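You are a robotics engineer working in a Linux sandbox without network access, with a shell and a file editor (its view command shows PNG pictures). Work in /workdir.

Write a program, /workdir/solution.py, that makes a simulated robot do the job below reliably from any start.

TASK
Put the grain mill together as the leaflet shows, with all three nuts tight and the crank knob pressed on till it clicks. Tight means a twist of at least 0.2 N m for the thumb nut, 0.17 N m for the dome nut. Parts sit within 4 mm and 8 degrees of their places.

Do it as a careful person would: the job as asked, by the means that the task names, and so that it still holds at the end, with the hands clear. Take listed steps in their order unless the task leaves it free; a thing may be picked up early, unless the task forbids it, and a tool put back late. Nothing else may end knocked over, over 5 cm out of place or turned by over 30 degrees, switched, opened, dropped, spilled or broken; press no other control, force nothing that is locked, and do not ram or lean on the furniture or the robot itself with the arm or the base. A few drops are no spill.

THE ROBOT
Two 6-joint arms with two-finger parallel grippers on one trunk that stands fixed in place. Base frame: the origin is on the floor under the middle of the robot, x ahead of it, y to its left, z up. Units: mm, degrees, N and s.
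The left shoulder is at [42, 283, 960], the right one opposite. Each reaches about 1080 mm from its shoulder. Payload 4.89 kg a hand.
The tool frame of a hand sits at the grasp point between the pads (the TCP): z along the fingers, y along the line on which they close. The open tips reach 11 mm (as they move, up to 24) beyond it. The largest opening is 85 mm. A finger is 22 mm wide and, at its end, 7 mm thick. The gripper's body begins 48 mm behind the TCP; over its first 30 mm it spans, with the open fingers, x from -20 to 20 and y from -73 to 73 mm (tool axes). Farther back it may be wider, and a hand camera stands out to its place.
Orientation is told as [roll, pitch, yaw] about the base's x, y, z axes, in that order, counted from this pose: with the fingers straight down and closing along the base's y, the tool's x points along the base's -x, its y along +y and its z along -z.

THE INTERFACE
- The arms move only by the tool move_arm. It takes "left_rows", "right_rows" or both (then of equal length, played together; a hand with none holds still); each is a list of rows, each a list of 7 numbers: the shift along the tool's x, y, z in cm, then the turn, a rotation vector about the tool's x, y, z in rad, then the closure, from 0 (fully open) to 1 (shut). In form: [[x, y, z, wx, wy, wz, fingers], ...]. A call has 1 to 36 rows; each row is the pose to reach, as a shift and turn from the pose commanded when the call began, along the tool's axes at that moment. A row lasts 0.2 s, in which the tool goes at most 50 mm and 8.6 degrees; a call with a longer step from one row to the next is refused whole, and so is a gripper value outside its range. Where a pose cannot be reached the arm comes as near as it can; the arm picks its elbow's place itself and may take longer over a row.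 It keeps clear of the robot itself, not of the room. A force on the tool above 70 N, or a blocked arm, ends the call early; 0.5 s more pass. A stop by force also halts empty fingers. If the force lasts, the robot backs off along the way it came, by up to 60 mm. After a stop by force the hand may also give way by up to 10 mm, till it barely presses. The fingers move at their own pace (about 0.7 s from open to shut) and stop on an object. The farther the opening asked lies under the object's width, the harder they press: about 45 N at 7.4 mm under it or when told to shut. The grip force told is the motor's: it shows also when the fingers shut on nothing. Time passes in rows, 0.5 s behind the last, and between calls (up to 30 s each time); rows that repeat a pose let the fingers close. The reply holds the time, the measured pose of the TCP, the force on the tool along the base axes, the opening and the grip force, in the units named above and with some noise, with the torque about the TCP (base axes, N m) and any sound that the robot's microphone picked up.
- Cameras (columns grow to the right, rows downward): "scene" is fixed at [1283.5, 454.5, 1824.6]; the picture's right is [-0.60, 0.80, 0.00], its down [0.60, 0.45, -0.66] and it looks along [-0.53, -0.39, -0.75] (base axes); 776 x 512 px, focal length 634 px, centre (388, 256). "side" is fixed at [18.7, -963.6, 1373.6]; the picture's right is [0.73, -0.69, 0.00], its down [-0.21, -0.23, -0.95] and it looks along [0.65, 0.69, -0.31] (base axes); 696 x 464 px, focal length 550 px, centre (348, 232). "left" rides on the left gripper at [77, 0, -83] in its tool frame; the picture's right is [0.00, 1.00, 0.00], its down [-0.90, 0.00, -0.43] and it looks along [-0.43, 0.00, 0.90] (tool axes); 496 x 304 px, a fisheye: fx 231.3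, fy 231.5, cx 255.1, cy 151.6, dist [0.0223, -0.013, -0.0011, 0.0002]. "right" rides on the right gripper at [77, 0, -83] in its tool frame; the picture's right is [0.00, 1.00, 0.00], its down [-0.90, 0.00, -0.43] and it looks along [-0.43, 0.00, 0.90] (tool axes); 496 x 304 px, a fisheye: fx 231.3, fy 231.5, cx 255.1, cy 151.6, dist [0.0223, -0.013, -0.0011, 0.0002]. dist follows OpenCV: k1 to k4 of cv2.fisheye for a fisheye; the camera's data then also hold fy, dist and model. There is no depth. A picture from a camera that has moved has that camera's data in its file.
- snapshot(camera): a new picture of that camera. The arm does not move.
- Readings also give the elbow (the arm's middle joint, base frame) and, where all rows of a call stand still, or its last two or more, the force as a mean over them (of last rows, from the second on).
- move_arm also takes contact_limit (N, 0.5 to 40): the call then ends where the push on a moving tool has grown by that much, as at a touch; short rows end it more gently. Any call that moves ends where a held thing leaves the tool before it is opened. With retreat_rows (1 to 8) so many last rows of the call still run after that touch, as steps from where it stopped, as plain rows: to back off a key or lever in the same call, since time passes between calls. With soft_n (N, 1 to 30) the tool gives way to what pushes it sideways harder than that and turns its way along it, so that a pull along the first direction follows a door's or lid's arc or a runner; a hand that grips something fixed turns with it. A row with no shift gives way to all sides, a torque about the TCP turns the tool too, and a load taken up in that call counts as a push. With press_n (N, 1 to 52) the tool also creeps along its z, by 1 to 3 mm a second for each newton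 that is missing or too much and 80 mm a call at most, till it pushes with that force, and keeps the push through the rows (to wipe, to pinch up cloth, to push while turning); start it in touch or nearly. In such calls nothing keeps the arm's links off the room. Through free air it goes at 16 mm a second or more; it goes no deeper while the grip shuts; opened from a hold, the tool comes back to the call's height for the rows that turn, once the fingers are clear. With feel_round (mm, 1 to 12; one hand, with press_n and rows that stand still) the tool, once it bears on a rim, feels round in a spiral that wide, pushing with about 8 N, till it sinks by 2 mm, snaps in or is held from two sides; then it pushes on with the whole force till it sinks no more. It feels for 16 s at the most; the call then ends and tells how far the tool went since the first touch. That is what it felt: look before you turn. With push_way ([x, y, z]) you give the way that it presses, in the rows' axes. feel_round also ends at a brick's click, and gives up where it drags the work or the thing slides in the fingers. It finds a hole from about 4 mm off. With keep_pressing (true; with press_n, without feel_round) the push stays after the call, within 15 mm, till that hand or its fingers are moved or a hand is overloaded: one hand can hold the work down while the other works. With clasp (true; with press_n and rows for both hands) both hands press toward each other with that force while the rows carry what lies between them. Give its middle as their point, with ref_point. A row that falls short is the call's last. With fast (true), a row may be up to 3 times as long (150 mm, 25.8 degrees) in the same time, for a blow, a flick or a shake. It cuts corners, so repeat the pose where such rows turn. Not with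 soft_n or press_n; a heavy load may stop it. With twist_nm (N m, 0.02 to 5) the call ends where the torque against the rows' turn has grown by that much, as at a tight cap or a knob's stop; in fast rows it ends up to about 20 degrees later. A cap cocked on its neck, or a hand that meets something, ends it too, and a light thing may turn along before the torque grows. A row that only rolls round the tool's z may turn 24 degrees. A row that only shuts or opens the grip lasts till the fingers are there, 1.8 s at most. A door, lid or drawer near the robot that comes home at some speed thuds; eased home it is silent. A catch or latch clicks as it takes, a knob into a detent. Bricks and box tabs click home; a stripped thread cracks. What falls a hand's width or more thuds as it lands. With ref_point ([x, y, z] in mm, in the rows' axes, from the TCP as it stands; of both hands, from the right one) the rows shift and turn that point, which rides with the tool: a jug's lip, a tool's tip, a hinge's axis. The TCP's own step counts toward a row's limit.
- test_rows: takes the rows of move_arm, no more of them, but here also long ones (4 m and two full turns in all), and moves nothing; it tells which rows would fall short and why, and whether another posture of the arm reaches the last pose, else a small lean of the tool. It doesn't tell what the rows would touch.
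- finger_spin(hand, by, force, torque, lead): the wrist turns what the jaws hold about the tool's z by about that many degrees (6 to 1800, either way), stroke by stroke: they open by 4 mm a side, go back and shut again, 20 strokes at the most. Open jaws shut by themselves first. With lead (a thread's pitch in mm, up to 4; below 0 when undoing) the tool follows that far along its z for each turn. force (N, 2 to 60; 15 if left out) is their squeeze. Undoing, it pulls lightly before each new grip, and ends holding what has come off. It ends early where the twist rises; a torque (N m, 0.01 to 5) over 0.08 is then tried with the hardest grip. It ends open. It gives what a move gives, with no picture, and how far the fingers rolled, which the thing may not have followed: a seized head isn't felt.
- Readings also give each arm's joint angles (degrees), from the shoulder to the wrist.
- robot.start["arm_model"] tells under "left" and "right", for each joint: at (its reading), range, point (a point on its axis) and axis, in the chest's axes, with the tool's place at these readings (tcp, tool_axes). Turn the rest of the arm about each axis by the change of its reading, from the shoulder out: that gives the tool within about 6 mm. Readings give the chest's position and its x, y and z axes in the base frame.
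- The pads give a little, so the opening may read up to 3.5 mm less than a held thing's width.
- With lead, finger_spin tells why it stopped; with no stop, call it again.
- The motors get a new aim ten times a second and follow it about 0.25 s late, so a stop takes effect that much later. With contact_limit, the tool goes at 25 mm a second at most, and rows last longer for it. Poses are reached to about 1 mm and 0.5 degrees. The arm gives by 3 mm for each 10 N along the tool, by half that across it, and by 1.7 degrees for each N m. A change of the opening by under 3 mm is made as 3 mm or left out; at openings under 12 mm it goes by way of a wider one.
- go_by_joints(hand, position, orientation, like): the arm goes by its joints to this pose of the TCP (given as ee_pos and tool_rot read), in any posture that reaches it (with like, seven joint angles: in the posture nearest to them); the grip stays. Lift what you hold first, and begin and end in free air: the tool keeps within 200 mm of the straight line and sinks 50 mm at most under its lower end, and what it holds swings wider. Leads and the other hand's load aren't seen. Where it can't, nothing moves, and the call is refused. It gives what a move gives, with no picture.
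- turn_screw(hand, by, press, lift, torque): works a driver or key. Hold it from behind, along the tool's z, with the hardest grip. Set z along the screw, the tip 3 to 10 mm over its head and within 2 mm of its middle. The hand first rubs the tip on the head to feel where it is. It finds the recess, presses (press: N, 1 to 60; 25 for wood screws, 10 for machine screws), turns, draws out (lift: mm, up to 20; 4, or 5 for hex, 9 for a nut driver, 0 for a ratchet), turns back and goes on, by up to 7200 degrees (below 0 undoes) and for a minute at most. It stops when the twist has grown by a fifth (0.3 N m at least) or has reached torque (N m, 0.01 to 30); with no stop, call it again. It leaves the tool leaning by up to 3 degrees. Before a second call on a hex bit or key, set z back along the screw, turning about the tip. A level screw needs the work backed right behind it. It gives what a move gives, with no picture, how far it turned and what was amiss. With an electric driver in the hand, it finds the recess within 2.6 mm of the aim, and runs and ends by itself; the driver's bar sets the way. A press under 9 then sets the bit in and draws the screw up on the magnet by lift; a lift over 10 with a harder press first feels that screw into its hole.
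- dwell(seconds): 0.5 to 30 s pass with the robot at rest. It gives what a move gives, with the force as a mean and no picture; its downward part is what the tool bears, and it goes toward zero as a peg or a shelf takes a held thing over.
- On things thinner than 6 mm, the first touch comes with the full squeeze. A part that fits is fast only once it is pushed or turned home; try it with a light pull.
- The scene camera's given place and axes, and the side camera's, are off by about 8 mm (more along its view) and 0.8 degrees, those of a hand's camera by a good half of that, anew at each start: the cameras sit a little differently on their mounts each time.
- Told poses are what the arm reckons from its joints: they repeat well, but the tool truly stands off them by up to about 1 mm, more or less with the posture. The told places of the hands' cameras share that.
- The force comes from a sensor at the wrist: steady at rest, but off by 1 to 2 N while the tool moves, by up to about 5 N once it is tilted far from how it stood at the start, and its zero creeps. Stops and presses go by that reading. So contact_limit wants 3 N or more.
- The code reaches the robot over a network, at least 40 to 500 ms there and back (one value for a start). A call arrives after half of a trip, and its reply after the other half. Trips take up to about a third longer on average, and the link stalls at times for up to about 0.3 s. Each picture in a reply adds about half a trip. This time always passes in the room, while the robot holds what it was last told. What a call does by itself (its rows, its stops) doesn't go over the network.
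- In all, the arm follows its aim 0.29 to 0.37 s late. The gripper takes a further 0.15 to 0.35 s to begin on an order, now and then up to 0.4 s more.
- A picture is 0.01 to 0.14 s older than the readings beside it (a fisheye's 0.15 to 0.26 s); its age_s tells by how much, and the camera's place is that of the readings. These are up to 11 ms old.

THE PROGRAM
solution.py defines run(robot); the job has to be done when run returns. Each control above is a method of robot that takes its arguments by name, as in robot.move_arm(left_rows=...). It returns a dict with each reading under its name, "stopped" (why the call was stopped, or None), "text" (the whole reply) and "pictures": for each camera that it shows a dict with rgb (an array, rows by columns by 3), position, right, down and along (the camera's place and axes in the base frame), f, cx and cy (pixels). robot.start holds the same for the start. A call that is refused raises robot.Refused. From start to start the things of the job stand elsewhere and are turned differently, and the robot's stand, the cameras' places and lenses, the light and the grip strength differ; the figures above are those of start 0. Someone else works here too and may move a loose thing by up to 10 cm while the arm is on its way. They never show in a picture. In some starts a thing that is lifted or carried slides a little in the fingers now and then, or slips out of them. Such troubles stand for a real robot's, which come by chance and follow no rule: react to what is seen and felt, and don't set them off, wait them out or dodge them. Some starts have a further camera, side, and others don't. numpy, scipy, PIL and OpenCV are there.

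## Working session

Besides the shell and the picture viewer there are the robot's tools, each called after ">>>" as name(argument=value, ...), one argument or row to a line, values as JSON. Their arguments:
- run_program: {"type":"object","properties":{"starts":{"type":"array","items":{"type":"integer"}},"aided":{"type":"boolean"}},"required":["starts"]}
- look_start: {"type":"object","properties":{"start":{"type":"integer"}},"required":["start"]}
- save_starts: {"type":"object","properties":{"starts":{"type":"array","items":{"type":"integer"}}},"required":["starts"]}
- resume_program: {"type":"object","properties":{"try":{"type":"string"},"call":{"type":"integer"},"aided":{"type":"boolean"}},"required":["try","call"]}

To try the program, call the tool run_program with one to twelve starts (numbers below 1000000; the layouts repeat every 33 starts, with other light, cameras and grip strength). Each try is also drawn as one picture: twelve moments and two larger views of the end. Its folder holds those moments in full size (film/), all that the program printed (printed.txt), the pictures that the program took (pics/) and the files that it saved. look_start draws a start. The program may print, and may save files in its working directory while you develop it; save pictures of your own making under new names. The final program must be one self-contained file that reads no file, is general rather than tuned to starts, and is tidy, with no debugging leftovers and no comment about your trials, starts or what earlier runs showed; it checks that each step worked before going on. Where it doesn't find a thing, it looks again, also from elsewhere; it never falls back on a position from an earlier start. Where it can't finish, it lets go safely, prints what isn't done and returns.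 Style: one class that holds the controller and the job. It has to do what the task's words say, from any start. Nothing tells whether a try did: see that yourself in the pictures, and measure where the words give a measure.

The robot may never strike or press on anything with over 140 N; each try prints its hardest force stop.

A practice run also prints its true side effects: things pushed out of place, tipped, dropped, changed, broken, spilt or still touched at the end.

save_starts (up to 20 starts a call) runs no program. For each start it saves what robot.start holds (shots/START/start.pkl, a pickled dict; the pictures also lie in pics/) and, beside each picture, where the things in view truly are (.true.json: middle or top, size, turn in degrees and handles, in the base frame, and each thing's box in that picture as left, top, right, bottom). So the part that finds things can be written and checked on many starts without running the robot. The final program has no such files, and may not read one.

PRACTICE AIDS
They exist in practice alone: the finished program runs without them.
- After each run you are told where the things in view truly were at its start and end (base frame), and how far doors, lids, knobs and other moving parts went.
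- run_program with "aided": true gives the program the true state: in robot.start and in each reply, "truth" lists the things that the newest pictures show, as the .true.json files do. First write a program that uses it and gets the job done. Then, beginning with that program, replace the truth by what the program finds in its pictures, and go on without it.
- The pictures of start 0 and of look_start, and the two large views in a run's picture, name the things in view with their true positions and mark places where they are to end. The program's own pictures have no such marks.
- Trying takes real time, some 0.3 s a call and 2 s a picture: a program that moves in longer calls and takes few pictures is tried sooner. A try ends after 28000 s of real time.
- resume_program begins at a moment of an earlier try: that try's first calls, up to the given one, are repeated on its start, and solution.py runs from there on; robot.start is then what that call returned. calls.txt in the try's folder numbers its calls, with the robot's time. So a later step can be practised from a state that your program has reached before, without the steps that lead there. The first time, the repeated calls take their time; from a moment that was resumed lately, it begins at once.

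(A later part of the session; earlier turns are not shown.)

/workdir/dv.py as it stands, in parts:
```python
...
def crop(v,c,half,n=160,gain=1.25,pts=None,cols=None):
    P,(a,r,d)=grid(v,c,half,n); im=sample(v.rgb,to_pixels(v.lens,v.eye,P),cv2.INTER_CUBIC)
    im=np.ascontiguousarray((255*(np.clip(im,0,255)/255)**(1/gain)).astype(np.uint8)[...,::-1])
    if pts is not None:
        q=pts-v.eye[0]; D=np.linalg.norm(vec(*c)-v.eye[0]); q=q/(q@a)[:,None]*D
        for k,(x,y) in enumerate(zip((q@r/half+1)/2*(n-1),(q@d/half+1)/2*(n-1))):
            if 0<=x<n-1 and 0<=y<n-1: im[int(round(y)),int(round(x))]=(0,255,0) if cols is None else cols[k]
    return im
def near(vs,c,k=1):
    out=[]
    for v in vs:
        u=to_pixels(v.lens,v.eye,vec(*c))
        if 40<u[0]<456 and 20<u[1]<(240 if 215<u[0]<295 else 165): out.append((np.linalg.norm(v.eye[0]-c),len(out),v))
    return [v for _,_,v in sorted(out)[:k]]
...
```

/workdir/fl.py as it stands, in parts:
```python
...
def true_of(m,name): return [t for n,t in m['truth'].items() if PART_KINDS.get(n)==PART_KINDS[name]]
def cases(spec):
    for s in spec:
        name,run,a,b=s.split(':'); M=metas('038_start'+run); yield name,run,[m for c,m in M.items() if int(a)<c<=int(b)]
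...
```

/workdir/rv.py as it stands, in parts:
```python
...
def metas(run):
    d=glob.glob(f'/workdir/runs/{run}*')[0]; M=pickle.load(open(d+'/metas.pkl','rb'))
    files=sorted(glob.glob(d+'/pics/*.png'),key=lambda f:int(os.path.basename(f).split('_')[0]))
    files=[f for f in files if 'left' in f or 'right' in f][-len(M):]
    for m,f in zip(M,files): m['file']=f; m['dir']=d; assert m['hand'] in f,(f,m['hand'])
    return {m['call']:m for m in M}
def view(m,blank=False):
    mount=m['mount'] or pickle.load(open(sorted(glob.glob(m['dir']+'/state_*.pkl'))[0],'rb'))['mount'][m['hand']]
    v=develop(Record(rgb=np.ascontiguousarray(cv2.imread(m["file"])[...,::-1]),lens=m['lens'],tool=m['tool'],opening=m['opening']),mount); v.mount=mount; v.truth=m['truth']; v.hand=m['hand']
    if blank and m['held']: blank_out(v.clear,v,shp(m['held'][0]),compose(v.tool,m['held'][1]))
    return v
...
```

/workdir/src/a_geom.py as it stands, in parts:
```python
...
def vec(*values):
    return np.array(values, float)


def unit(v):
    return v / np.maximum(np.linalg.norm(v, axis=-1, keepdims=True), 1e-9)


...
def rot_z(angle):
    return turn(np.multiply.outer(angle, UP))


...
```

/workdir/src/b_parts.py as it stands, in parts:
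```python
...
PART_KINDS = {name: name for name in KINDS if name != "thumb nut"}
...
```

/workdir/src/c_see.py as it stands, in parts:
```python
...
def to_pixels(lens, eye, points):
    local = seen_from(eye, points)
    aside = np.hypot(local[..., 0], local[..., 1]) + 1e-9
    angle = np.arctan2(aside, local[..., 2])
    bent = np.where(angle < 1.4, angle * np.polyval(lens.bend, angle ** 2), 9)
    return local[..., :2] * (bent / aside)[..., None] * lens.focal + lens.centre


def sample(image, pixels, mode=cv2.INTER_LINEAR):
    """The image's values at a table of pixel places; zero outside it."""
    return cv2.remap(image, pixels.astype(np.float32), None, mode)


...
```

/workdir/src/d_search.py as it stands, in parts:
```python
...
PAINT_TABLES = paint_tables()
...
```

```bash
cd /workdir; cat src/c_shape.py; cat src/x_dev.py; cat rv.py dv.py fl.py
```

```text
# ---------------------------------------------------------------- how things look
# A shape is made of turned pieces and convex slabs. It is sampled into edge points
# (place, direction, outward side) and skin points (place, outward side) with their paints.

HERE = (np.zeros(3), np.eye(3))


def turned(paint, *profile, at=(0, 0, 0), tip=(0, 0, 0), lines=()):
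    """A solid of revolution; the profile's (r, z) corners run outward, up and back in."""
    return Record(paint=paint, profile=np.array(profile, float), frame=(vec(*at), turn(tip)), lines=lines)


def slab(paint, low, high, corner=0.0, lean=0.0):
    """A box, its upright edges rounded by corner and leaned about y."""
    low, high = vec(*low), vec(*high)
    half, arc = (high - low)[:2] / 2 - corner, np.linspace(0, 90, 4) if corner else [0]
    signs = (1, 1), (-1, 1), (-1, -1), (1, -1)
    outline = np.array([(low + high)[:2] / 2 + half * sign + rot_z(90 * k + angle)[:2, 0] * corner
                        for k, sign in enumerate(signs) for angle in arc])
    outline = outline[np.linalg.norm(outline - np.roll(outline, 1, 0), axis=1) > 0.01]
    sides = unit(np.cross(np.pad(np.roll(outline, -1, 0) - outline, ((0, 0), (0, 1))), UP))
    return Record(paint=paint, profile=None, outline=outline, low=low[2], high=high[2], sharp=not corner,
                  frame=(np.zeros(3), rot_y(lean)), normals=np.vstack([sides, UP, -UP]),
                  offsets=np.append((sides[:, :2] * outline).sum(1), [high[2], -low[2]]))


def spaced(start, end, step):
    count = max(round(np.linalg.norm(end - start) / step), 1)
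    return start + np.outer((np.arange(count) + 0.5) / count, end - start)


def edge_line(start, end, outward, step):
    points = spaced(start, end, step)
    return np.stack(np.broadcast_arrays(points, unit(end - start), unit(outward)), 1)


def edge_ring(radius, height, outward, step, at=(0, 0)):
    spokes = circle(1, 0, max(int(6.3 * radius / step), 8))
    return np.stack([radius * spokes + vec(*at, height), np.cross(UP, spokes), outward[0] * spokes + outward[1] * UP], 1)


def edge_square(half, height, step):
    corners = circle(half * 2 ** 0.5, height, 4) @ rot_z(45)
    return np.vstack([edge_line(corners[k - 1], corners[k], UP, step) for k in range(4)])


def sample_turned(piece, step):
    starts, ends = piece.profile, np.roll(piece.profile, -1, 0)
    normals = unit((ends - starts)[:, ::-1] * [1, -1])
    piece.cones = starts, ends - starts, normals
    edges = [edge_ring(radius, height, (1, 0), step) for radius, height in piece.lines]
    skin, flanks = [], []
    for start, end, before, normal in zip(starts, ends, np.roll(normals, 1, 0), normals):
        if start[0] and before @ normal < 0.8:
            edges.append(edge_ring(*start, unit(before + normal), step))
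        if start[0] or end[0]:
            skin += [edge_ring(*spot, normal, 1.6 * step)[:, ::2] for spot in spaced(start, end, 1.6 * step)]
            flanks += [(*spot, *normal) for spot in spaced(start, end, step) if normal[0] > 0.2]
    piece.flanks = np.array(flanks)
    return np.vstack(edges), np.vstack(skin)


def sample_slab(piece, step):
    edges, skin = [], []
    corners = np.pad(piece.outline, ((0, 0), (0, 1)))
    low, high = piece.low * UP, piece.high * UP
    for start, end, before, normal in zip(corners, np.roll(corners, -1, 0), np.roll(piece.normals[:-2], 1, 0), piece.normals):
        edges += [edge_line(start + low, end + low, normal - UP, step), edge_line(start + high, end + high, normal + UP, step)]
        if piece.sharp:
            edges.append(edge_line(start + low, start + high, before + normal, step))
    first, last = corners.min(0), corners.max(0)
    for row in spaced(first, vec(first[0], last[1], 0), 2 * step):
        end = vec(last[0], row[1], 0)
        skin += [edge_line(row + level, end + level, side, 2 * step)[:, ::2] for level, side in ((high, UP), (low, -UP))]
    return np.vstack(edges), np.vstack(skin)


def new_shape(step, *pieces, marks=(), centre=None):
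    slabs = [piece for piece in pieces if piece.profile is None]

    def buried(points):
        inside = np.zeros(len(points), bool)
        for piece in slabs:
            inside |= (seen_from(piece.frame, points) @ piece.normals.T < piece.offsets).all(-1)
        return inside

    edges, skin, paints = list(marks), [], []
    for piece in pieces:
        lines, spots = (sample_slab if piece.profile is None else sample_turned)(piece, step)
        lines, spots = lines @ piece.frame[1].T, spots @ piece.frame[1].T
        lines[:, 0] += piece.frame[0]
        spots[:, 0] += piece.frame[0]
        spots = spots[~buried(spots[:, 0] + 0.3 * spots[:, 1])]
        if piece.profile is None:
            across = 0.3 * np.cross(lines[:, 1], lines[:, 2])
            lines = lines[~(buried(lines[:, 0] + across) | buried(lines[:, 0] - across))]
        edges.append(lines)
        skin.append(spots)
        piece.rim = lines[:, 0]
        paints += [piece.paint] * len(spots)
    edges, skin = np.vstack(edges), np.vstack(skin)
    cloud = np.vstack([edges[:, 0], skin[:, 0]])
    return Record(edges=edges, skin=skin, paints=np.array(paints), cloud=cloud, pieces=pieces, screens=pieces, focus=None,
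                  centre=vec(*centre) if centre else (cloud.min(0) + cloud.max(0)) / 2, size=np.ptp(cloud, axis=0).max())


def amid(shape, others, focus=None):
    """A shape that others (shape, pose in its frame) partly hide; a focus (point, radius) limits what counts of it."""
    screens = [Record(**{**vars(piece), "frame": compose(pose, piece.frame)}) for other, pose in others for piece in other.pieces]
    return Record(**{**vars(shape), "screens": [*shape.pieces, *screens], "focus": focus})


def hidden(shape, points, eyes):
    """Which points are screened off; a row of points for each eye, all in the shape's frame."""
    covered = np.zeros(points.shape[:2], bool)
    ways = eyes[:, None] - points
    for piece in (piece for piece in shape.screens if piece.profile is None):
        height = seen_from(piece.frame, points) @ piece.normals.T - piece.offsets
        rate = ways @ piece.frame[1] @ piece.normals.T + 1e-9
        covered |= np.where(rate < 0, -height / rate, 0).max(-1) < np.where(rate > 0, -height / rate, 1).min(-1)
    for piece in (piece for piece in shape.screens if piece.profile is not None):
        (x, y, z), (dx, dy, dz) = (np.moveaxis(a, -1, 0)[..., None]
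                                   for a in (seen_from(piece.frame, points), unit(ways) @ piece.frame[1]))
        (r0, z0), (run, rise), (out, up) = (a.T for a in piece.cones)
        level = out * r0 + up * (z0 - z)
        a = out ** 2 * (dx * dx + dy * dy) - (up * dz) ** 2 + 1e-12
        b = out ** 2 * (x * dx + y * dy) + level * up * dz
        root = np.sqrt(np.maximum(b * b - a * (out ** 2 * (x * x + y * y) - level ** 2), 0))
        for far in ((-b - root) / a, (-b + root) / a):
            r, h = np.sqrt((x + far * dx) ** 2 + (y + far * dy) ** 2) - r0, z + far * dz - z0
            along = (r * run + h * rise) / (run ** 2 + rise ** 2)
            covered |= ((far > 0) & (abs(along - 0.5) <= 0.5) & (abs(r * out + h * up) < 0.02)).any(-1)
    return covered


def outline(shape, eyes):
    """Edge and silhouette points for each eye (in the shape's frame): places, directions, whether they show."""
    edges = [np.broadcast_to(shape.edges, (len(eyes),) + shape.edges.shape)]
    real = [np.ones(edges[0].shape[:2], bool)]
    for piece in (piece for piece in shape.pieces if piece.profile is not None):
        x, y, z = seen_from(piece.frame, eyes).T[..., None]
        radius, height, out, up = piece.flanks.T
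        cosine = (radius - up / out * (z - height)) / (np.hypot(x, y) + 1e-6)
        for sign in (-1, 1):
            angle = np.arctan2(y, x) + sign * np.arccos(np.clip(cosine, -1, 1))
            spokes = np.stack([np.cos(angle), np.sin(angle), 0 * angle], -1)
            flank = np.stack([radius[:, None] * spokes + np.outer(height, UP), np.outer(out, UP) - up[:, None] * spokes,
                              out[:, None] * spokes + np.outer(up, UP)], 2) @ piece.frame[1].T
            flank[:, :, 0] += piece.frame[0]
            edges.append(flank)
            real.append(abs(cosine) < 0.95)
    points, directions, outward = np.moveaxis(np.concatenate(edges, 1), 2, 0)
    shown = np.concatenate(real, 1) & (abs((unit(eyes[:, None] - points) * directions).sum(-1)) < 0.96)
    if shape.focus:
        shown &= np.linalg.norm(points - shape.focus[0], axis=-1) < shape.focus[1]
    return points, directions, shown & ~hidden(shape, points + 0.3 * outward, eyes)


def tube(paint, inner, outer, height, **options):
    return turned(paint, (inner, 0), (outer, 0), (outer, height), (inner, height), **options)


def post(x):
    return tube("steel", 0, 4, 122, at=(x, 0, 75))


SHAPES = {
    "body": new_shape(8, slab("wood", (-75, -75, 54), (75, 75, 75)), slab("wood", (-75, -75, 0), (75, 75, 10)),
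                      slab("wood", (-75, -75, 10), (-50, 75, 54)), slab("wood", (50, -75, 10), (75, 75, 54)),
                      slab("wood", (-50, 55, 10), (50, 75, 54)), post(-POST), post(POST),
                      marks=[edge_ring(4.5, 75, (0, 1), 3)]),
    "bed stone": new_shape(4, tube("grey stone", 12.7, 35, 19.8)),
    "spring": new_shape(2, tube("steel", 9, 11.6, 20, lines=[(11.6, z) for z in np.arange(2.3, 18, 2.2)])),
    "runner stone": new_shape(4, tube("pale stone", 0, 35.1, 22), marks=[edge_square(5.25, 22, 2), edge_ring(12, 22, (0, 1), 4)]),
    "spindle": new_shape(4, turned("steel", (0, 0), (5, 0), (5, 163), (3.3, 163), (3.3, 177), (0, 177))),
    "feed cone": new_shape(2, turned("black", (5, 0), (14.8, 0), (14.8, 7), (9.1, 21.8), (5, 21.8))),
    "casing": new_shape(5, tube("wood", 39.8, 50, 50)),
    "hopper": new_shape(5, turned("steel", (20, 0), (39, 0), (39, 7), (50, 7), (50, 11), (26, 11), (54, 40), (54.3, 57),
                                  (51.5, 57), (52, 42), (19.7, 8))),
    "bridge": new_shape(4, slab("red", (-75, -12.9, 0), (75, 12.9, 10), 12.9),
                        marks=[edge_ring(r, 10, (0, 1), 2.5, (x, 0)) for x, r in ((-POST, 4.2), (0, 8), (POST, 4.2))]),
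    "thumb nut": new_shape(2, turned("brass", (4, 0), (7, 0), (7, 4.3), (12.7, 4.3), (12.7, 14.7), (4, 14.7))),
    "bushing": new_shape(2, turned("copper", (5.3, 0), (7.7, 0), (7.7, 9), (11.8, 9), (11.8, 18.7), (5.3, 18.7))),
    "collar": new_shape(2, tube("white", 5, 10.1, 19.7)),
    "crank": new_shape(4, slab("red", (-11, -11, 0), (101, 11, 8), 11), tube("steel", 0, 4, 22, at=(PIN, 0, 8)),
                       marks=[edge_square(3.5, 8, 2)]),
    "dome nut": new_shape(2, turned("steel", (3, 0), (11.8, 0), (11.8, 14), (10.5, 17.3), (7, 19.8), (3, 20.8), (0, 21), (0, 12),
                                    lines=[(11.8, 13.2)])),
    "knob": new_shape(2.5, turned("wood", (4, 0), (10.5, 0), (10.5, 24), (14, 28), (15, 34), (14.5, 40), (11, 47), (0, 47),
                                  (0, 22), (4, 22))),
    "tray": new_shape(7, slab("wood", (-55.5, -56.5, 0), (55.5, -47.5, 46)), slab("wood", (-48, -47.5, 0), (48, 76.8, 4)),
                      slab("wood", (-48, -47.5, 4), (-43, 76.8, 40)), slab("wood", (43, -47.5, 4), (48, 76.8, 40)),
                      slab("wood", (-43, 71.2, 4), (43, 76.8, 40)), slab("wood", (-43, -47.5, 4), (43, -42, 40)),
                      tube("brass", 0, 8, 20, at=(0, -56.5, 23), tip=(90, 0, 0))),
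    "small board": new_shape(12, slab("felt", (-100, -115, 0), (100, 115, 8), 12)),
    "long board": new_shape(14, slab("felt", (-100, -230, 0), (100, 230, 8), 12), slab("wood", (45, -70, 8), (75, -40, 38))),
    "scale": new_shape(10, slab("black", (0, -82, 3), (215, 82, 18), 15), slab("white", (10, -30, 18), (35, 30, 18.5)),
                       centre=(30, 0, 18)),
    "sponge": new_shape(6, slab("brass", (-47, -32, 0), (47, 32, 24), 8), slab("green", (-47, -32, 24), (47, 32, 32), 8)),
    "leaflet": new_shape(14, slab("white", (3, -428, 2), (314, 0, 3), lean=-57), centre=(15, -20, 30)),
}


# ======================= DEV ONLY =======================
import pickle, time, os, traceback
TRUTH_NAMES = {'mill body':'body','mill spring':'spring','mill spindle':'spindle','stone casing':'casing','grain hopper':'hopper','mill bridge':'bridge','bronze bushing':'bushing','nylon collar':'collar','mill crank':'crank','flour tray':'tray','crank knob':'knob'}
def r1(v,d=1): return np.round(np.asarray(v,float),d).tolist()
class Dev(MillJob):
    calls=0; out=None; trace=[]; metas=[]; seen={}; piece=0; saved=0; depth=0
    def __init__(self, robot, closure=None):
        if 'left_ee_pos' not in robot.start or robot.start.get('time_s',1)>0:
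            st=dict(robot.dwell(seconds=.5)); st['pictures']={h:robot.snapshot(camera=h)['pictures'][h] for h in SIDE}; self.calls=3
            class Proxy:
                start=st
                def __getattr__(s,k): return getattr(real,k)
            real,robot=robot,Proxy()
        super().__init__(robot); self.closure.update(closure or {})
    def note(self,*a):
        if Dev.out is None: Dev.out=open('log.txt','w')
        print(f"#{self.calls} t{self.state['time_s']:.0f}",*a,file=Dev.out,flush=True)
    def command(self, control, **a):
        try:
            return super().command(control, **a)
        except self.robot.Refused as e:
            self.note('REFUSED',e); raise
        finally:
            self.calls+=1; s=self.state
            self.trace.append((self.calls,control,a,{k:v for k,v in s.items() if k not in('pictures','truth')}))
            hs=[h for h in SIDE if h+'_rows' in a]; opts={k:v for k,v in a.items() if 'rows' not in k and k!='push_way'}
            ex=self.extra()
            if opts or s['stopped'] or ex:
                for h in hs:
                    where=seen_from(self.body.pose,self.held_pose(h)[0] if self.held[h] else self.pose(h)[0]) if self.body.pose else self.pose(h)[0]
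                    self.note('    ',h[0],opts,r1(where),'F',r1(s[h+'_force']),'Mz',s[h+'_moment'][2],'op',s[h+'_opening'],s[h+'_grasp_force'],'q',round(s[h+'_joint angles'][-1]),(s['stopped'] or '').split(';')[0].replace('stopped in row','STOP').replace(' hand): the force on the tool changed by as much as was asked',')')[:90],ex)
    def extra(self):
        return ' | '.join(l for l in self.state['text'].split('\n') if l.strip() and 'stops so far' not in l and not any(l.startswith(k) for k in('time','left','right','chest','stopped')))[:200]
    def truth(self, r):
        out={}
        for t in r['truth'] if isinstance(r['truth'],list) else r['truth']['things']:
            n=TRUTH_NAMES.get(t['name'],t['name'])
            if n=='thumb nut': n='second thumb nut' if 'first thumb nut' in out else 'first thumb nut'
            out[n]=t
        return out
    def snapshot(self, hand):
        r=self.robot.snapshot(camera=hand); self.calls+=1; picture=r['pictures'][hand]
        v=new_view(picture, compose(told_eye(picture), inverse(self.told_mount[hand])), self.opening(hand))
        T=self.truth(r) if r.get('truth') else {}; self.seen.update(T); v.call=self.calls; h=self.held[hand]
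        self.metas.append(dict(call=self.calls,hand=hand,lens=v.lens,tool=v.tool,opening=v.opening,truth=T,mount=self.mount.get(hand),piece=self.piece,
                               held=h and (h.part.name,h.pose),poses={n:(p.pose,p.seat) for n,p in self.parts.items()}))
        return v
    def err(self,name,pose):
        ts=[t for n,t in self.seen.items() if PART_KINDS.get(n)==PART_KINDS[name]]
        if not ts or pose is None: return ''
        c=point_of(pose,self.parts[name].shape.centre); t=min(ts,key=lambda t:np.linalg.norm(vec(*t['centre'])-c))
        return f"err {r1(c-t['centre'])} tilt {slant(pose[1]):.0f}/{t['tilt']} yaw {yaw_of(pose[1]):.0f}/{t['yaw']:.0f}"
    def gauge(self, hold, view, mount):
        old=hold.gripped; super().gauge(hold,view,mount); c=hold.part.shape.centre
        self.note('  gauge' if hold.gripped is old else '  gauge SLID',r1(point_of(hold.pose,c)-point_of(old,c)),r1(turn_of(hold.pose[1]@old[1].T)),f'{hold.score:.2f}',self.err(hold.part.name,compose(view.tool,hold.pose)))
    def confirm(self, part, hand):
        ok=super().confirm(part,hand)
        self.note(' confirm',part.name,ok,len(part.views),f'{match_score(part.shape,part.pose,sights_of(part.views)):.2f}',self.err(part.name,part.pose)); return ok
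    def hunt(self, part, attempt):
        super().hunt(part,attempt); self.note(' HUNT',part.name,attempt,self.err(part.name,part.pose))
    def reach_for(self, part, planner):
        p=super().reach_for(part,planner)
        self.note(' plan',planner.__name__,*(p and (p.hand,f'{p.score:.1f} cost {p.grip.cost:.1f} play {p.play} tilt {slant(compose(p.start,p.grip.pose)[1]@DOWN):.0f} drop {p.grip.drop}',self.err(part.name,part.pose)) or ['NONE'])); return p
    def hang_mill(self,pose):
        a=dict(self.aim); t=time.process_time(); super().hang_mill(pose)
        self.note('  hang',[r1(self.aim[h][0]-a[h][0]) for h in SIDE],f'{time.process_time()-t:.0f}s',self.err('body',pose))
    def is_caught(self,hand,shake):
        r=super().is_caught(hand,shake); a,b=[t[3] for t in self.trace[-3:-1]]
        self.note('  caught',r,r1(np.linalg.norm(vec(*a[hand+'_ee_pos'])-b[hand+'_ee_pos'])),'of',2*shake,'dF',r1(vec(*a[hand+'_force'])-b[hand+'_force'])); return r
    def press_tight(self,hand,nut):
        r=super().press_tight(hand,nut); self.note('  felt',nut.name,round(r,2)); return r
    def still_there(self,plan):
        r=super().still_there(plan)
        if not r: self.note('  NOT THERE')
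        return r
    def measure(self, part, views, slack, focus=None, spread=3, start=None):
        f=super().measure(part,views,slack,focus,spread,start)
        if spread==3 and (start is None or part is self.body or slack[0]==2.5):
            d=compose(inverse(part.pose),f.pose); self.note('  meas',part.name,'focus' if focus else '',len(views),f'{f.score:.2f}',r1(d[0]),r1(turn_of(d[1])),self.err(part.name,f.pose))
        return f
    def measure_spin(self, part, *a):
        super().measure_spin(part,*a); self.note(' spin',part.name,round(yaw_of(part.seat[1]),1),self.err(part.name,part.pose))
    def take_stock(self):
        super().take_stock()
        for n,p in self.parts.items(): self.note(' stock',n,p.pose is not None and r1(p.pose[0],0),self.err(n,p.pose))
    def come_clear(self):
        self.note('!!!! CLEAR',traceback.format_exc(limit=0).strip()[-150:]); super().come_clear()
    def attempt(self, action, *a):
        super().attempt(action,*a); self.piece+=1; self.save(); self.dump()
    def save(self):
        d={k:v for k,v in self.__dict__.items() if k not in('robot','state','parts','body','held')}
        d['poses']={n:(p.pose,p.seat) for n,p in self.parts.items()}
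        pickle.dump(d,open(f'state_{self.piece}.pkl','wb')); self.note('   saved',self.piece,'at call',self.calls)
    def load(self, run, piece):
        import glob
        d=pickle.load(open(glob.glob(f'/workdir/runs/{run}*')[0]+f'/state_{piece}.pkl','rb'))
        for n,(pose,seat) in d.pop('poses').items(): self.parts[n].pose,self.parts[n].seat=pose,seat
        self.__dict__.update(d); self.skip=piece
    skip=0; until=99
    def pieces(self): return super().pieces()[self.skip:self.until]
    def dump(self):
        pickle.dump(self.metas,open('metas.pkl','wb')); pickle.dump(self.trace,open('trace.pkl','wb'))
"""views of a run, with the job's state as it was"""
import pickle,glob,sys,os
from dv import *
import solution
sys.modules['<run_path>']=solution
def metas(run):
    d=glob.glob(f'/workdir/runs/{run}*')[0]; M=pickle.load(open(d+'/metas.pkl','rb'))
    files=sorted(glob.glob(d+'/pics/*.png'),key=lambda f:int(os.path.basename(f).split('_')[0]))
    files=[f for f in files if 'left' in f or 'right' in f][-len(M):]
    for m,f in zip(M,files): m['file']=f; m['dir']=d; assert m['hand'] in f,(f,m['hand'])
    return {m['call']:m for m in M}
def view(m,blank=False):
    mount=m['mount'] or pickle.load(open(sorted(glob.glob(m['dir']+'/state_*.pkl'))[0],'rb'))['mount'][m['hand']]
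    v=develop(Record(rgb=np.ascontiguousarray(cv2.imread(m["file"])[...,::-1]),lens=m['lens'],tool=m['tool'],opening=m['opening']),mount); v.mount=mount; v.truth=m['truth']; v.hand=m['hand']
    if blank and m['held']: blank_out(v.clear,v,shp(m['held'][0]),compose(v.tool,m['held'][1]))
    return v
def job(m):
    j=MillJob.__new__(MillJob); d=pickle.load(open(sorted(glob.glob(m['dir']+'/state_*.pkl'))[0],'rb')); d.pop('poses'); j.__dict__.update(d)
    j.parts={name: Record(name=name, kind=KINDS[kind], look=LOOKS[kind], shape=SHAPES[kind], pose=m['poses'][name][0], seat=m['poses'][name][1], lost_at=None, perched=False, views=[], misses=[]) for name, kind in PART_KINDS.items()}
    j.body=j.parts['body']; j.held={h:None for h in SIDE}; return j
def draw(v,items,scale=1):
    im=cv2.resize(np.ascontiguousarray(v.rgb[...,::-1].astype(np.uint8)),None,fx=scale,fy=scale,interpolation=cv2.INTER_CUBIC)
    for (shape,pose),col in zip(items,[(0,255,0),(255,0,255),(0,255,255)]*9):
        p,d,s=outline(shape,seen_from(pose,v.eye[0])[None])
        for x,y in (to_pixels(v.lens,v.eye,carried(pose,p[s]))+.5)*scale: cv2.circle(im,(int(x),int(y)),1,col,-1)
    return im
import pickle,glob,time,sys
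from solution import *
from mont import mont
from ds import hcat,vcat
STARTS=sorted(int(f[6:-4]) for f in glob.glob('views/*.pkl'))
T0=pickle.load(open('/workdir/truth0.pkl','rb'))
def tnames(tr):
    return Dev.truth(None,{'truth':tr})
def loadv(st):
    vs,M=pickle.load(open(f'views/{st}.pkl','rb')); T={}
    for v in vs: v.rgb=v.rgb.astype(np.float32); v.mount=M[v.hand]; develop(v,v.mount)
    for v in vs[::-1]: T.update(tnames(v.truth))
    T.update(tnames(T0[st%33]))
    if 'crank knob' in T: T['knob']=T['crank knob']
    return vs,T
def grid(v,c,half,n):
    a=unit(vec(*c)-v.eye[0]); r=unit(np.cross(a,UP)) if abs(a[2])<.995 else vec(0,-1,0); d=np.cross(a,r); g=np.linspace(-half,half,n)
    return vec(*c)+g[None,:,None]*r+g[:,None,None]*d,(a,r,d)
def crop(v,c,half,n=160,gain=1.25,pts=None,cols=None):
    P,(a,r,d)=grid(v,c,half,n); im=sample(v.rgb,to_pixels(v.lens,v.eye,P),cv2.INTER_CUBIC)
    im=np.ascontiguousarray((255*(np.clip(im,0,255)/255)**(1/gain)).astype(np.uint8)[...,::-1])
    if pts is not None:
        q=pts-v.eye[0]; D=np.linalg.norm(vec(*c)-v.eye[0]); q=q/(q@a)[:,None]*D
        for k,(x,y) in enumerate(zip((q@r/half+1)/2*(n-1),(q@d/half+1)/2*(n-1))):
            if 0<=x<n-1 and 0<=y<n-1: im[int(round(y)),int(round(x))]=(0,255,0) if cols is None else cols[k]
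    return im
def near(vs,c,k=1):
    out=[]
    for v in vs:
        u=to_pixels(v.lens,v.eye,vec(*c))
        if 40<u[0]<456 and 20<u[1]<(240 if 215<u[0]<295 else 165): out.append((np.linalg.norm(v.eye[0]-c),len(out),v))
    return [v for _,_,v in sorted(out)[:k]]
def S(vs): return [(v,v.eye) for v in vs]
def over(v,shape,pose,half,n=200,**k):
    p,d,s=outline(shape,seen_from(pose,v.eye[0])[None]); return crop(v,pose[0]+pose[1]@shape.centre,half,n,pts=carried(pose,p[s]),**k)
def shp(n): return SHAPES[PART_KINDS.get(n,n)]
def tpose(t): return (vec(t['centre'][0],t['centre'][1],t['foot_top_z'][0]),rot_z(t['yaw']))
def ortho(vs,xr,yr,z,s=.5,st=20,gain=1.3):
    y,x=np.meshgrid(np.arange(yr[1],yr[0],-s),np.arange(xr[1],xr[0],-s)); G=np.stack([x,y,0*x+z],-1); I=[];W=[]
    for v in vs:
        u=to_pixels(v.lens,v.eye,G); I.append(sample(v.rgb,u,cv2.INTER_CUBIC)); W.append(sample(v.clear,u,0)*(300/np.linalg.norm(G-v.eye[0],axis=-1))**6)
    I=np.array(I);W=np.array(W)[...,None]; im=(I*W).sum(0)/(W.sum(0)+1e-9)
    im=np.ascontiguousarray((255*(np.clip(im,0,255)/255)**(1/gain)).astype(np.uint8)[...,::-1])
    for a in range(int(np.ceil(xr[0]/st))*st,xr[1],st):
        for b in range(int(np.ceil(yr[0]/st))*st,yr[1],st):
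            q=(int((yr[1]-b)/s),int((xr[1]-a)/s)); cv2.circle(im,q,1,(0,255,0) if a%100 or b%100 else (0,0,255),-1)
            if a%100==0 and b%100==0: cv2.putText(im,f'{a},{b}',q,0,.35,(0,255,255))
    return im
"""close views of fallen parts: fl.py name run:from:to ..."""
from rv import *
def true_of(m,name): return [t for n,t in m['truth'].items() if PART_KINDS.get(n)==PART_KINDS[name]]
def cases(spec):
    for s in spec:
        name,run,a,b=s.split(':'); M=metas('038_start'+run); yield name,run,[m for c,m in M.items() if int(a)<c<=int(b)]
if __name__=='__main__':
    rows=[]
    for name,run,ms in cases(sys.argv[2:]):
        ts=[t for m in ms for t in true_of(m,name)]; t=max(ts,key=lambda t:t['tilt']); c=vec(*t['centre']); print(name,run,t)
        vs=near([view(m) for m in ms],c,4); ims=[crop(v,c,float(sys.argv[1]),300) for v in vs]; ims+= [np.zeros((300,300,3),np.uint8)]*(4-len(ims))
        rows.append(np.hstack(ims[:3]))
    if len(rows)%2: rows.append(rows[0]*0)
    cv2.imwrite('v_f.png',np.vstack([np.hstack(rows[k:k+2]) for k in range(0,len(rows),2)]))
```

```bash
cd /workdir; export OMP_NUM_THREADS=1; cat > sp.py <<'E'
from fl import *
rows=[]
for name,run,ms in cases('spindle:227:250:356 spindle:210:320:370 spindle:223:105:201 spindle:213:60:117'.split()):
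    ts=[t for m in ms for t in true_of(m,name)]; t=ts[-1]; c=vec(*t['centre']); print(run,t)
    vs=near([view(m) for m in ms],c,2)
    for v in vs:
        best=None
        for yaw in np.arange(0,180,1.):
            a=rot_z(yaw)[:,0]; P=c+np.arange(-80,80,2.)[:,None]*a
            s=PAINT_TABLES['steel'][sample(v.colours,to_pixels(v.lens,v.eye,P)[None],0)].mean()+sample(v.rgb,to_pixels(v.lens,v.eye,P)[None])[...,2].mean()/100
            if not best or s>best[0]: best=s,a,yaw
        a=best[1]; b=unit(np.cross(c-v.eye[0],a)); 
        G=c+np.arange(-105,105,1/6)[None,:,None]*a+np.arange(-11,11,1/6)[:,None,None]*b
        im=np.ascontiguousarray(sample(v.rgb,to_pixels(v.lens,v.eye,G),cv2.INTER_CUBIC)[...,::-1])
        for k in range(-100,101,10): cv2.line(im,(int((k+105+1.5)*6),0),(int((k+105+1.5)*6),8),(0,255,0))
        print(best[2],np.linalg.norm(c-v.eye[0])); rows.append(im)
cv2.imwrite('v_f.png',np.vstack(rows))
E
python sp.py
```

```text
227 {'name': 'mill spindle', 'centre': [703.0, 116.0, 969.0], 'size': [11.0, 11.0, 177.0], 'yaw': 178.0, 'tilt': 90, 'foot_top_z': [961.0, 977.0]}
89.0 149.63774649124628
89.0 192.92286048511076
210 {'name': 'mill spindle', 'centre': [655.0, 95.0, 928.0], 'size': [11.0, 11.0, 177.0], 'yaw': -108.0, 'tilt': 90, 'foot_top_z': [922.0, 934.0]}
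72.0 246.07345608645267
73.0 256.8276543577677
223 {'name': 'mill spindle', 'centre': [683.0, 286.0, 928.0], 'size': [11.0, 11.0, 177.0], 'yaw': -134.0, 'tilt': 90, 'foot_top_z': [922.0, 934.0]}
137.0 265.4894284081017
137.0 274.4537361764526
213 {'name': 'mill spindle', 'centre': [692.0, 239.0, 978.0], 'size': [11.0, 11.0, 177.0], 'yaw': -91.0, 'tilt': 90, 'foot_top_z': [972.0, 984.0]}
83.0 197.33805642407162
83.0 217.99345866991013
```

View /workdir/v_f.png

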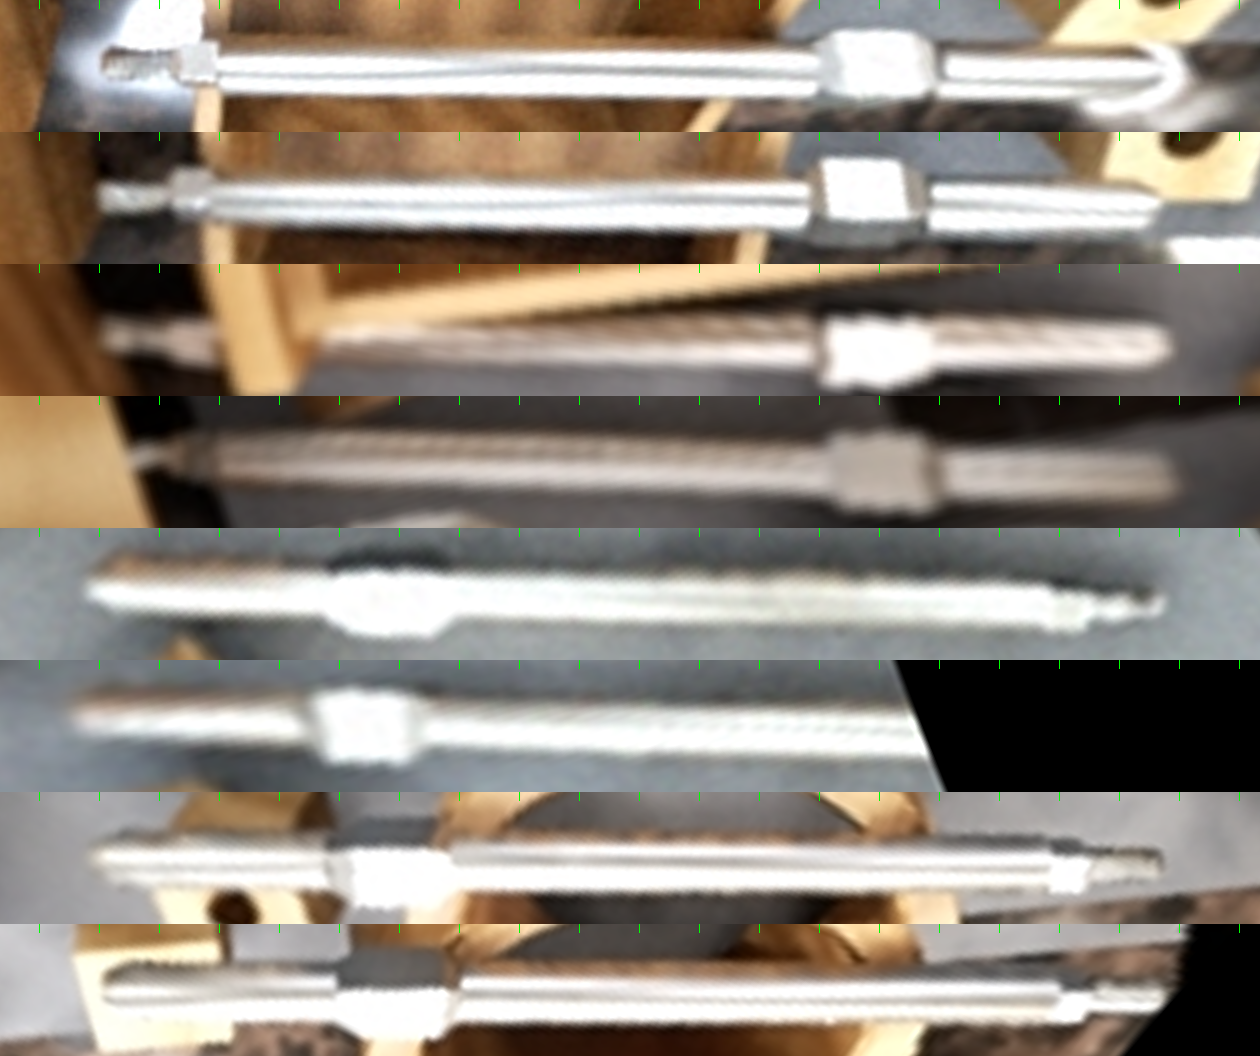

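```bash
cd /workdir; export OMP_NUM_THREADS=1; cp -r src src_0345; cat ed.py; grep -n "scene\.\|hover_height\|ground" src/*.py | grep -v "^src/[xy]_" | cut -c1-170; for r in 204 218 210 229 213 227 223 201 207; do grep -h "RESULT.*FAIL" runs/038_start$r/log.txt | sed "s/^/$r /" | cut -c1-170; done
```

```text
def sub(f,a,b,n=1):
    f='/workdir/src/'+f; s=open(f).read(); assert s.count(a)>=1,('missing',f,a)
    if n: assert s.count(a)==n,(f,a,s.count(a))
    open(f,'w').write(s.replace(a,b))
def method(f,name,new):
    """replace a whole def (method or function) by new text"""
    import re
    f='/workdir/src/'+f; L=open(f).read().split('\n')
    i=[k for k,l in enumerate(L) if re.match(r'\s*def '+name+r'\(',l)]; assert len(i)==1,(name,i); i=i[0]
    ind=len(L[i])-len(L[i].lstrip()); j=i+1
    while j<len(L) and (not L[j].strip() or len(L[j])-len(L[j].lstrip())>ind): j+=1
    while not L[j-1].strip(): j-=1
    if L[i-1].strip().startswith('@'): i-=1
    L[i:j]=new.strip('\n').split('\n') if new.strip() else []
    if not new.strip() and not L[i-1].strip() and i<len(L) and not L[i].strip(): del L[i]
    open(f,'w').write('\n'.join(L))
src/b_parts.py:10:    A shift toward the hand keeps the pads off the ground where the part lies on its side."""
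src/d_fit.py:38:def hover_height(shape, pose, ground):
src/d_fit.py:39:    """How far a shape floats over the ground's blocks; below zero, how far it is sunk into them."""
src/d_fit.py:40:    aside, above = block_offsets(ground, carried(pose, shape.cloud))
src/d_fit.py:45:    """Where a shape's origin is, from a spot on the ground, when it rests on that spot turned so."""
src/d_fit.py:49:def fit(shape, pose, sights, slack, anchor=None, ground=None, spreads=(2.5, 2, 1.5, 1, 1)):
src/d_fit.py:52:    Slack tells how far (3 shifts, 3 turns) the pose may stray from the anchor, or from resting on the ground."""
src/d_fit.py:65:        if ground is not None:
src/d_fit.py:66:            home[2] = centre[2] - hover_height(shape, (centre - matrix @ shape.centre, matrix), ground)
src/d_search.py:22:    """For each paint, how surely each of 32 x 32 x 32 colours is that paint rather than the ground."""
src/d_search.py:119:    aside = block_offsets(scene.ground, spot)[0]
src/d_search.py:120:    return [look.floors] + [[top] for top in sorted(set(scene.ground[aside < reach / 2, -1].round())) if top > COUNTER + 60]
src/d_search.py:174:        sights = best_sights(views, spot, 1.5 * reach, scene.screens, 3)
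src/d_search.py:185:    """Fits a thing that rests on the ground and scores it; it stands upright more likely, and never tilts just a little."""
src/d_search.py:191:    pose = fit(shape, pose, sights, LEVEL if upright else LOOSE, ground=scene.ground if look.rests else None,
src/d_search.py:193:    afloat = hover_height(shape, pose, scene.ground) if look.rests else 0
src/d_search.py:203:        sights = best_sights(views, spot, min(shape.size, 120), scene.screens, look.sights)
src/f_look.py:88:        return Record(ground=np.array([COUNTER_BLOCK] + fixed + blocks_of(mill)),
src/g_handle.py:12:        afloat = hover_height(part.shape, pose, scene.ground)
204 #105 t321 RESULT spindle FAIL 60 the spindle was not found [([782.0, 61.0, 969.0], 91)]
204 #212 t592 RESULT hopper FAIL 95 there is no room to grip the hopper [([738.0, 374.0, 975.0], 83)]
204 #276 t794 RESULT bushing FAIL 53 the bushing was not found [([682.0, -260.0, 952.0], 0)]
218 #339 t815 RESULT runner stone FAIL 156 the runner stone was not found [([500.0, 279.0, 11.0], 0)]
218 #471 t1173 RESULT bushing FAIL 58 the bushing was not found [([719.0, -106.0, 952.0], 0)]
218 #572 t1413 RESULT spindle FAIL 57 the spindle was not found [([674.0, 236.0, 969.0], 90)]
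210 #242 t672 RESULT bushing FAIL 62 the bushing was not found [([628.0, -216.0, 952.0], 0)]
210 #370 t1027 RESULT spindle FAIL 53 the spindle was not found [([655.0, 95.0, 928.0], 90)]
229 #310 t769 RESULT dome nut FAIL 112 there is no room to grip the dome nut [([659.0, -214.0, 10.0], 0)]
229 #464 t1157 RESULT feed cone FAIL 49 the feed cone was not found [([609.0, -149.0, 952.0], 0)]
213 #117 t337 RESULT spindle FAIL 59 the spindle was not found [([692.0, 239.0, 978.0], 90)]
213 #269 t694 RESULT crank FAIL 36 the grip on the crank missed [([591.0, -269.0, 958.0], 0)]
213 #471 t1214 RESULT bushing FAIL 129 there is no room to grip the bushing [([663.0, -370.0, 932.0], 180)]
213 #626 t1627 RESULT dome nut FAIL 64 the dome nut was not found [([646.0, -285.0, 935.0], 90)]
227 #356 t814 RESULT spindle FAIL 110 the grip on the spindle missed [([703.0, 116.0, 969.0], 90)]
227 #585 t1420 RESULT spring FAIL 117 there is no room to grip the spring [([728.0, -319.0, 935.0], 90)]
223 #201 t547 RESULT spindle FAIL 98 the spindle was not found [([683.0, 286.0, 928.0], 90)]
223 #303 t832 RESULT knob FAIL 91 the grip on the knob missed []
223 #511 t1452 RESULT hopper FAIL 196 there is no room to grip the hopper [([678.0, 381.0, 974.0], 83)]
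223 #583 t1680 RESULT first thumb nut FAIL 61 the first thumb nut was not found [([24.0, -181.0, 59.0], 90), ([630.0, -311.0, 930.0], 0)]
201 #220 t607 RESULT first thumb nut FAIL 142 there is no room to grip the first thumb nut [([605.0, -159.0, 930.0], 180), ([565.0, -234.0, 930.0], 0)]
207 #186 t518 RESULT first thumb nut FAIL 64 the grip on the first thumb nut missed [([688.0, -180.0, 928.0], 90), ([625.0, -392.0, 930.0], 0)]
```

```bash
cd /workdir; export OMP_NUM_THREADS=1; cat > fl.py <<'E'
"""close views of fallen parts: fl.py half name:run:from:to ..."""
from rv import *
def true_of(m,name): return [t for n,t in m['truth'].items() if PART_KINDS.get(n)==PART_KINDS[name]]
def cases(spec,batch='038'):
    for s in spec:
        name,run,a,b=s.split(':'); M=metas(run if '_' in run else batch+'_start'+run); yield name.replace('_',' '),run,[m for c,m in M.items() if int(a)<c<=int(b)]
if __name__=='__main__':
    rows=[]
    for name,run,ms in cases(sys.argv[2:]):
        ts=[t for m in ms for t in true_of(m,name)]
        if not ts: print('no truth',name); continue
        t=max(ts[::-1],key=lambda t:t['tilt']); c=vec(*t['centre']); print(name,run,t)
        vs=near([view(m) for m in ms],c,4); ims=[crop(v,c,float(sys.argv[1]),260) for v in vs]; ims+= [np.zeros((260,260,3),np.uint8)]*(4-len(ims))
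        rows.append(np.hstack(ims[:3]))
    if len(rows)%2: rows.append(rows[0]*0)
    cv2.imwrite('v_f.png',np.vstack([np.hstack(rows[k:k+2]) for k in range(0,len(rows),2)]))
E
python fl.py 55 bushing:204:223:276 bushing:218:413:471 feed_cone:229:415:464 crank:213:233:269 dome_nut:213:562:626 spring:227:468:585 first_thumb_nut:207:122:186 bushing:213:342:471
```

```text
bushing 204 {'name': 'bronze bushing', 'centre': [682.0, -260.0, 952.0], 'size': [24.0, 24.0, 19.0], 'yaw': 87.0, 'tilt': 0, 'foot_top_z': [943.0, 962.0]}
bushing 218 {'name': 'bronze bushing', 'centre': [719.0, -106.0, 952.0], 'size': [24.0, 24.0, 19.0], 'yaw': 70.0, 'tilt': 0, 'foot_top_z': [943.0, 962.0]}
feed cone 229 {'name': 'feed cone', 'centre': [609.0, -149.0, 952.0], 'size': [30.0, 30.0, 22.0], 'yaw': -62.0, 'tilt': 0, 'foot_top_z': [941.0, 963.0]}
crank 213 {'name': 'mill crank', 'centre': [591.0, -269.0, 958.0], 'size': [112.0, 22.0, 30.0], 'yaw': -171.0, 'tilt': 0, 'foot_top_z': [943.0, 973.0]}
dome nut 213 {'name': 'dome nut', 'centre': [646.0, -285.0, 935.0], 'size': [24.0, 24.0, 21.0], 'yaw': -101.0, 'tilt': 90, 'foot_top_z': [921.0, 949.0]}
spring 227 {'name': 'mill spring', 'centre': [728.0, -319.0, 935.0], 'size': [24.0, 24.0, 20.0], 'yaw': 90.0, 'tilt': 90, 'foot_top_z': [918.0, 952.0]}
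first thumb nut 207 {'name': 'thumb nut', 'centre': [688.0, -180.0, 928.0], 'size': [26.0, 26.0, 15.0], 'yaw': -2.0, 'tilt': 90, 'foot_top_z': [911.0, 945.0]}
bushing 213 {'name': 'bronze bushing', 'centre': [663.0, -370.0, 932.0], 'size': [24.0, 24.0, 19.0], 'yaw': -166.0, 'tilt': 180, 'foot_top_z': [923.0, 942.0]}
```

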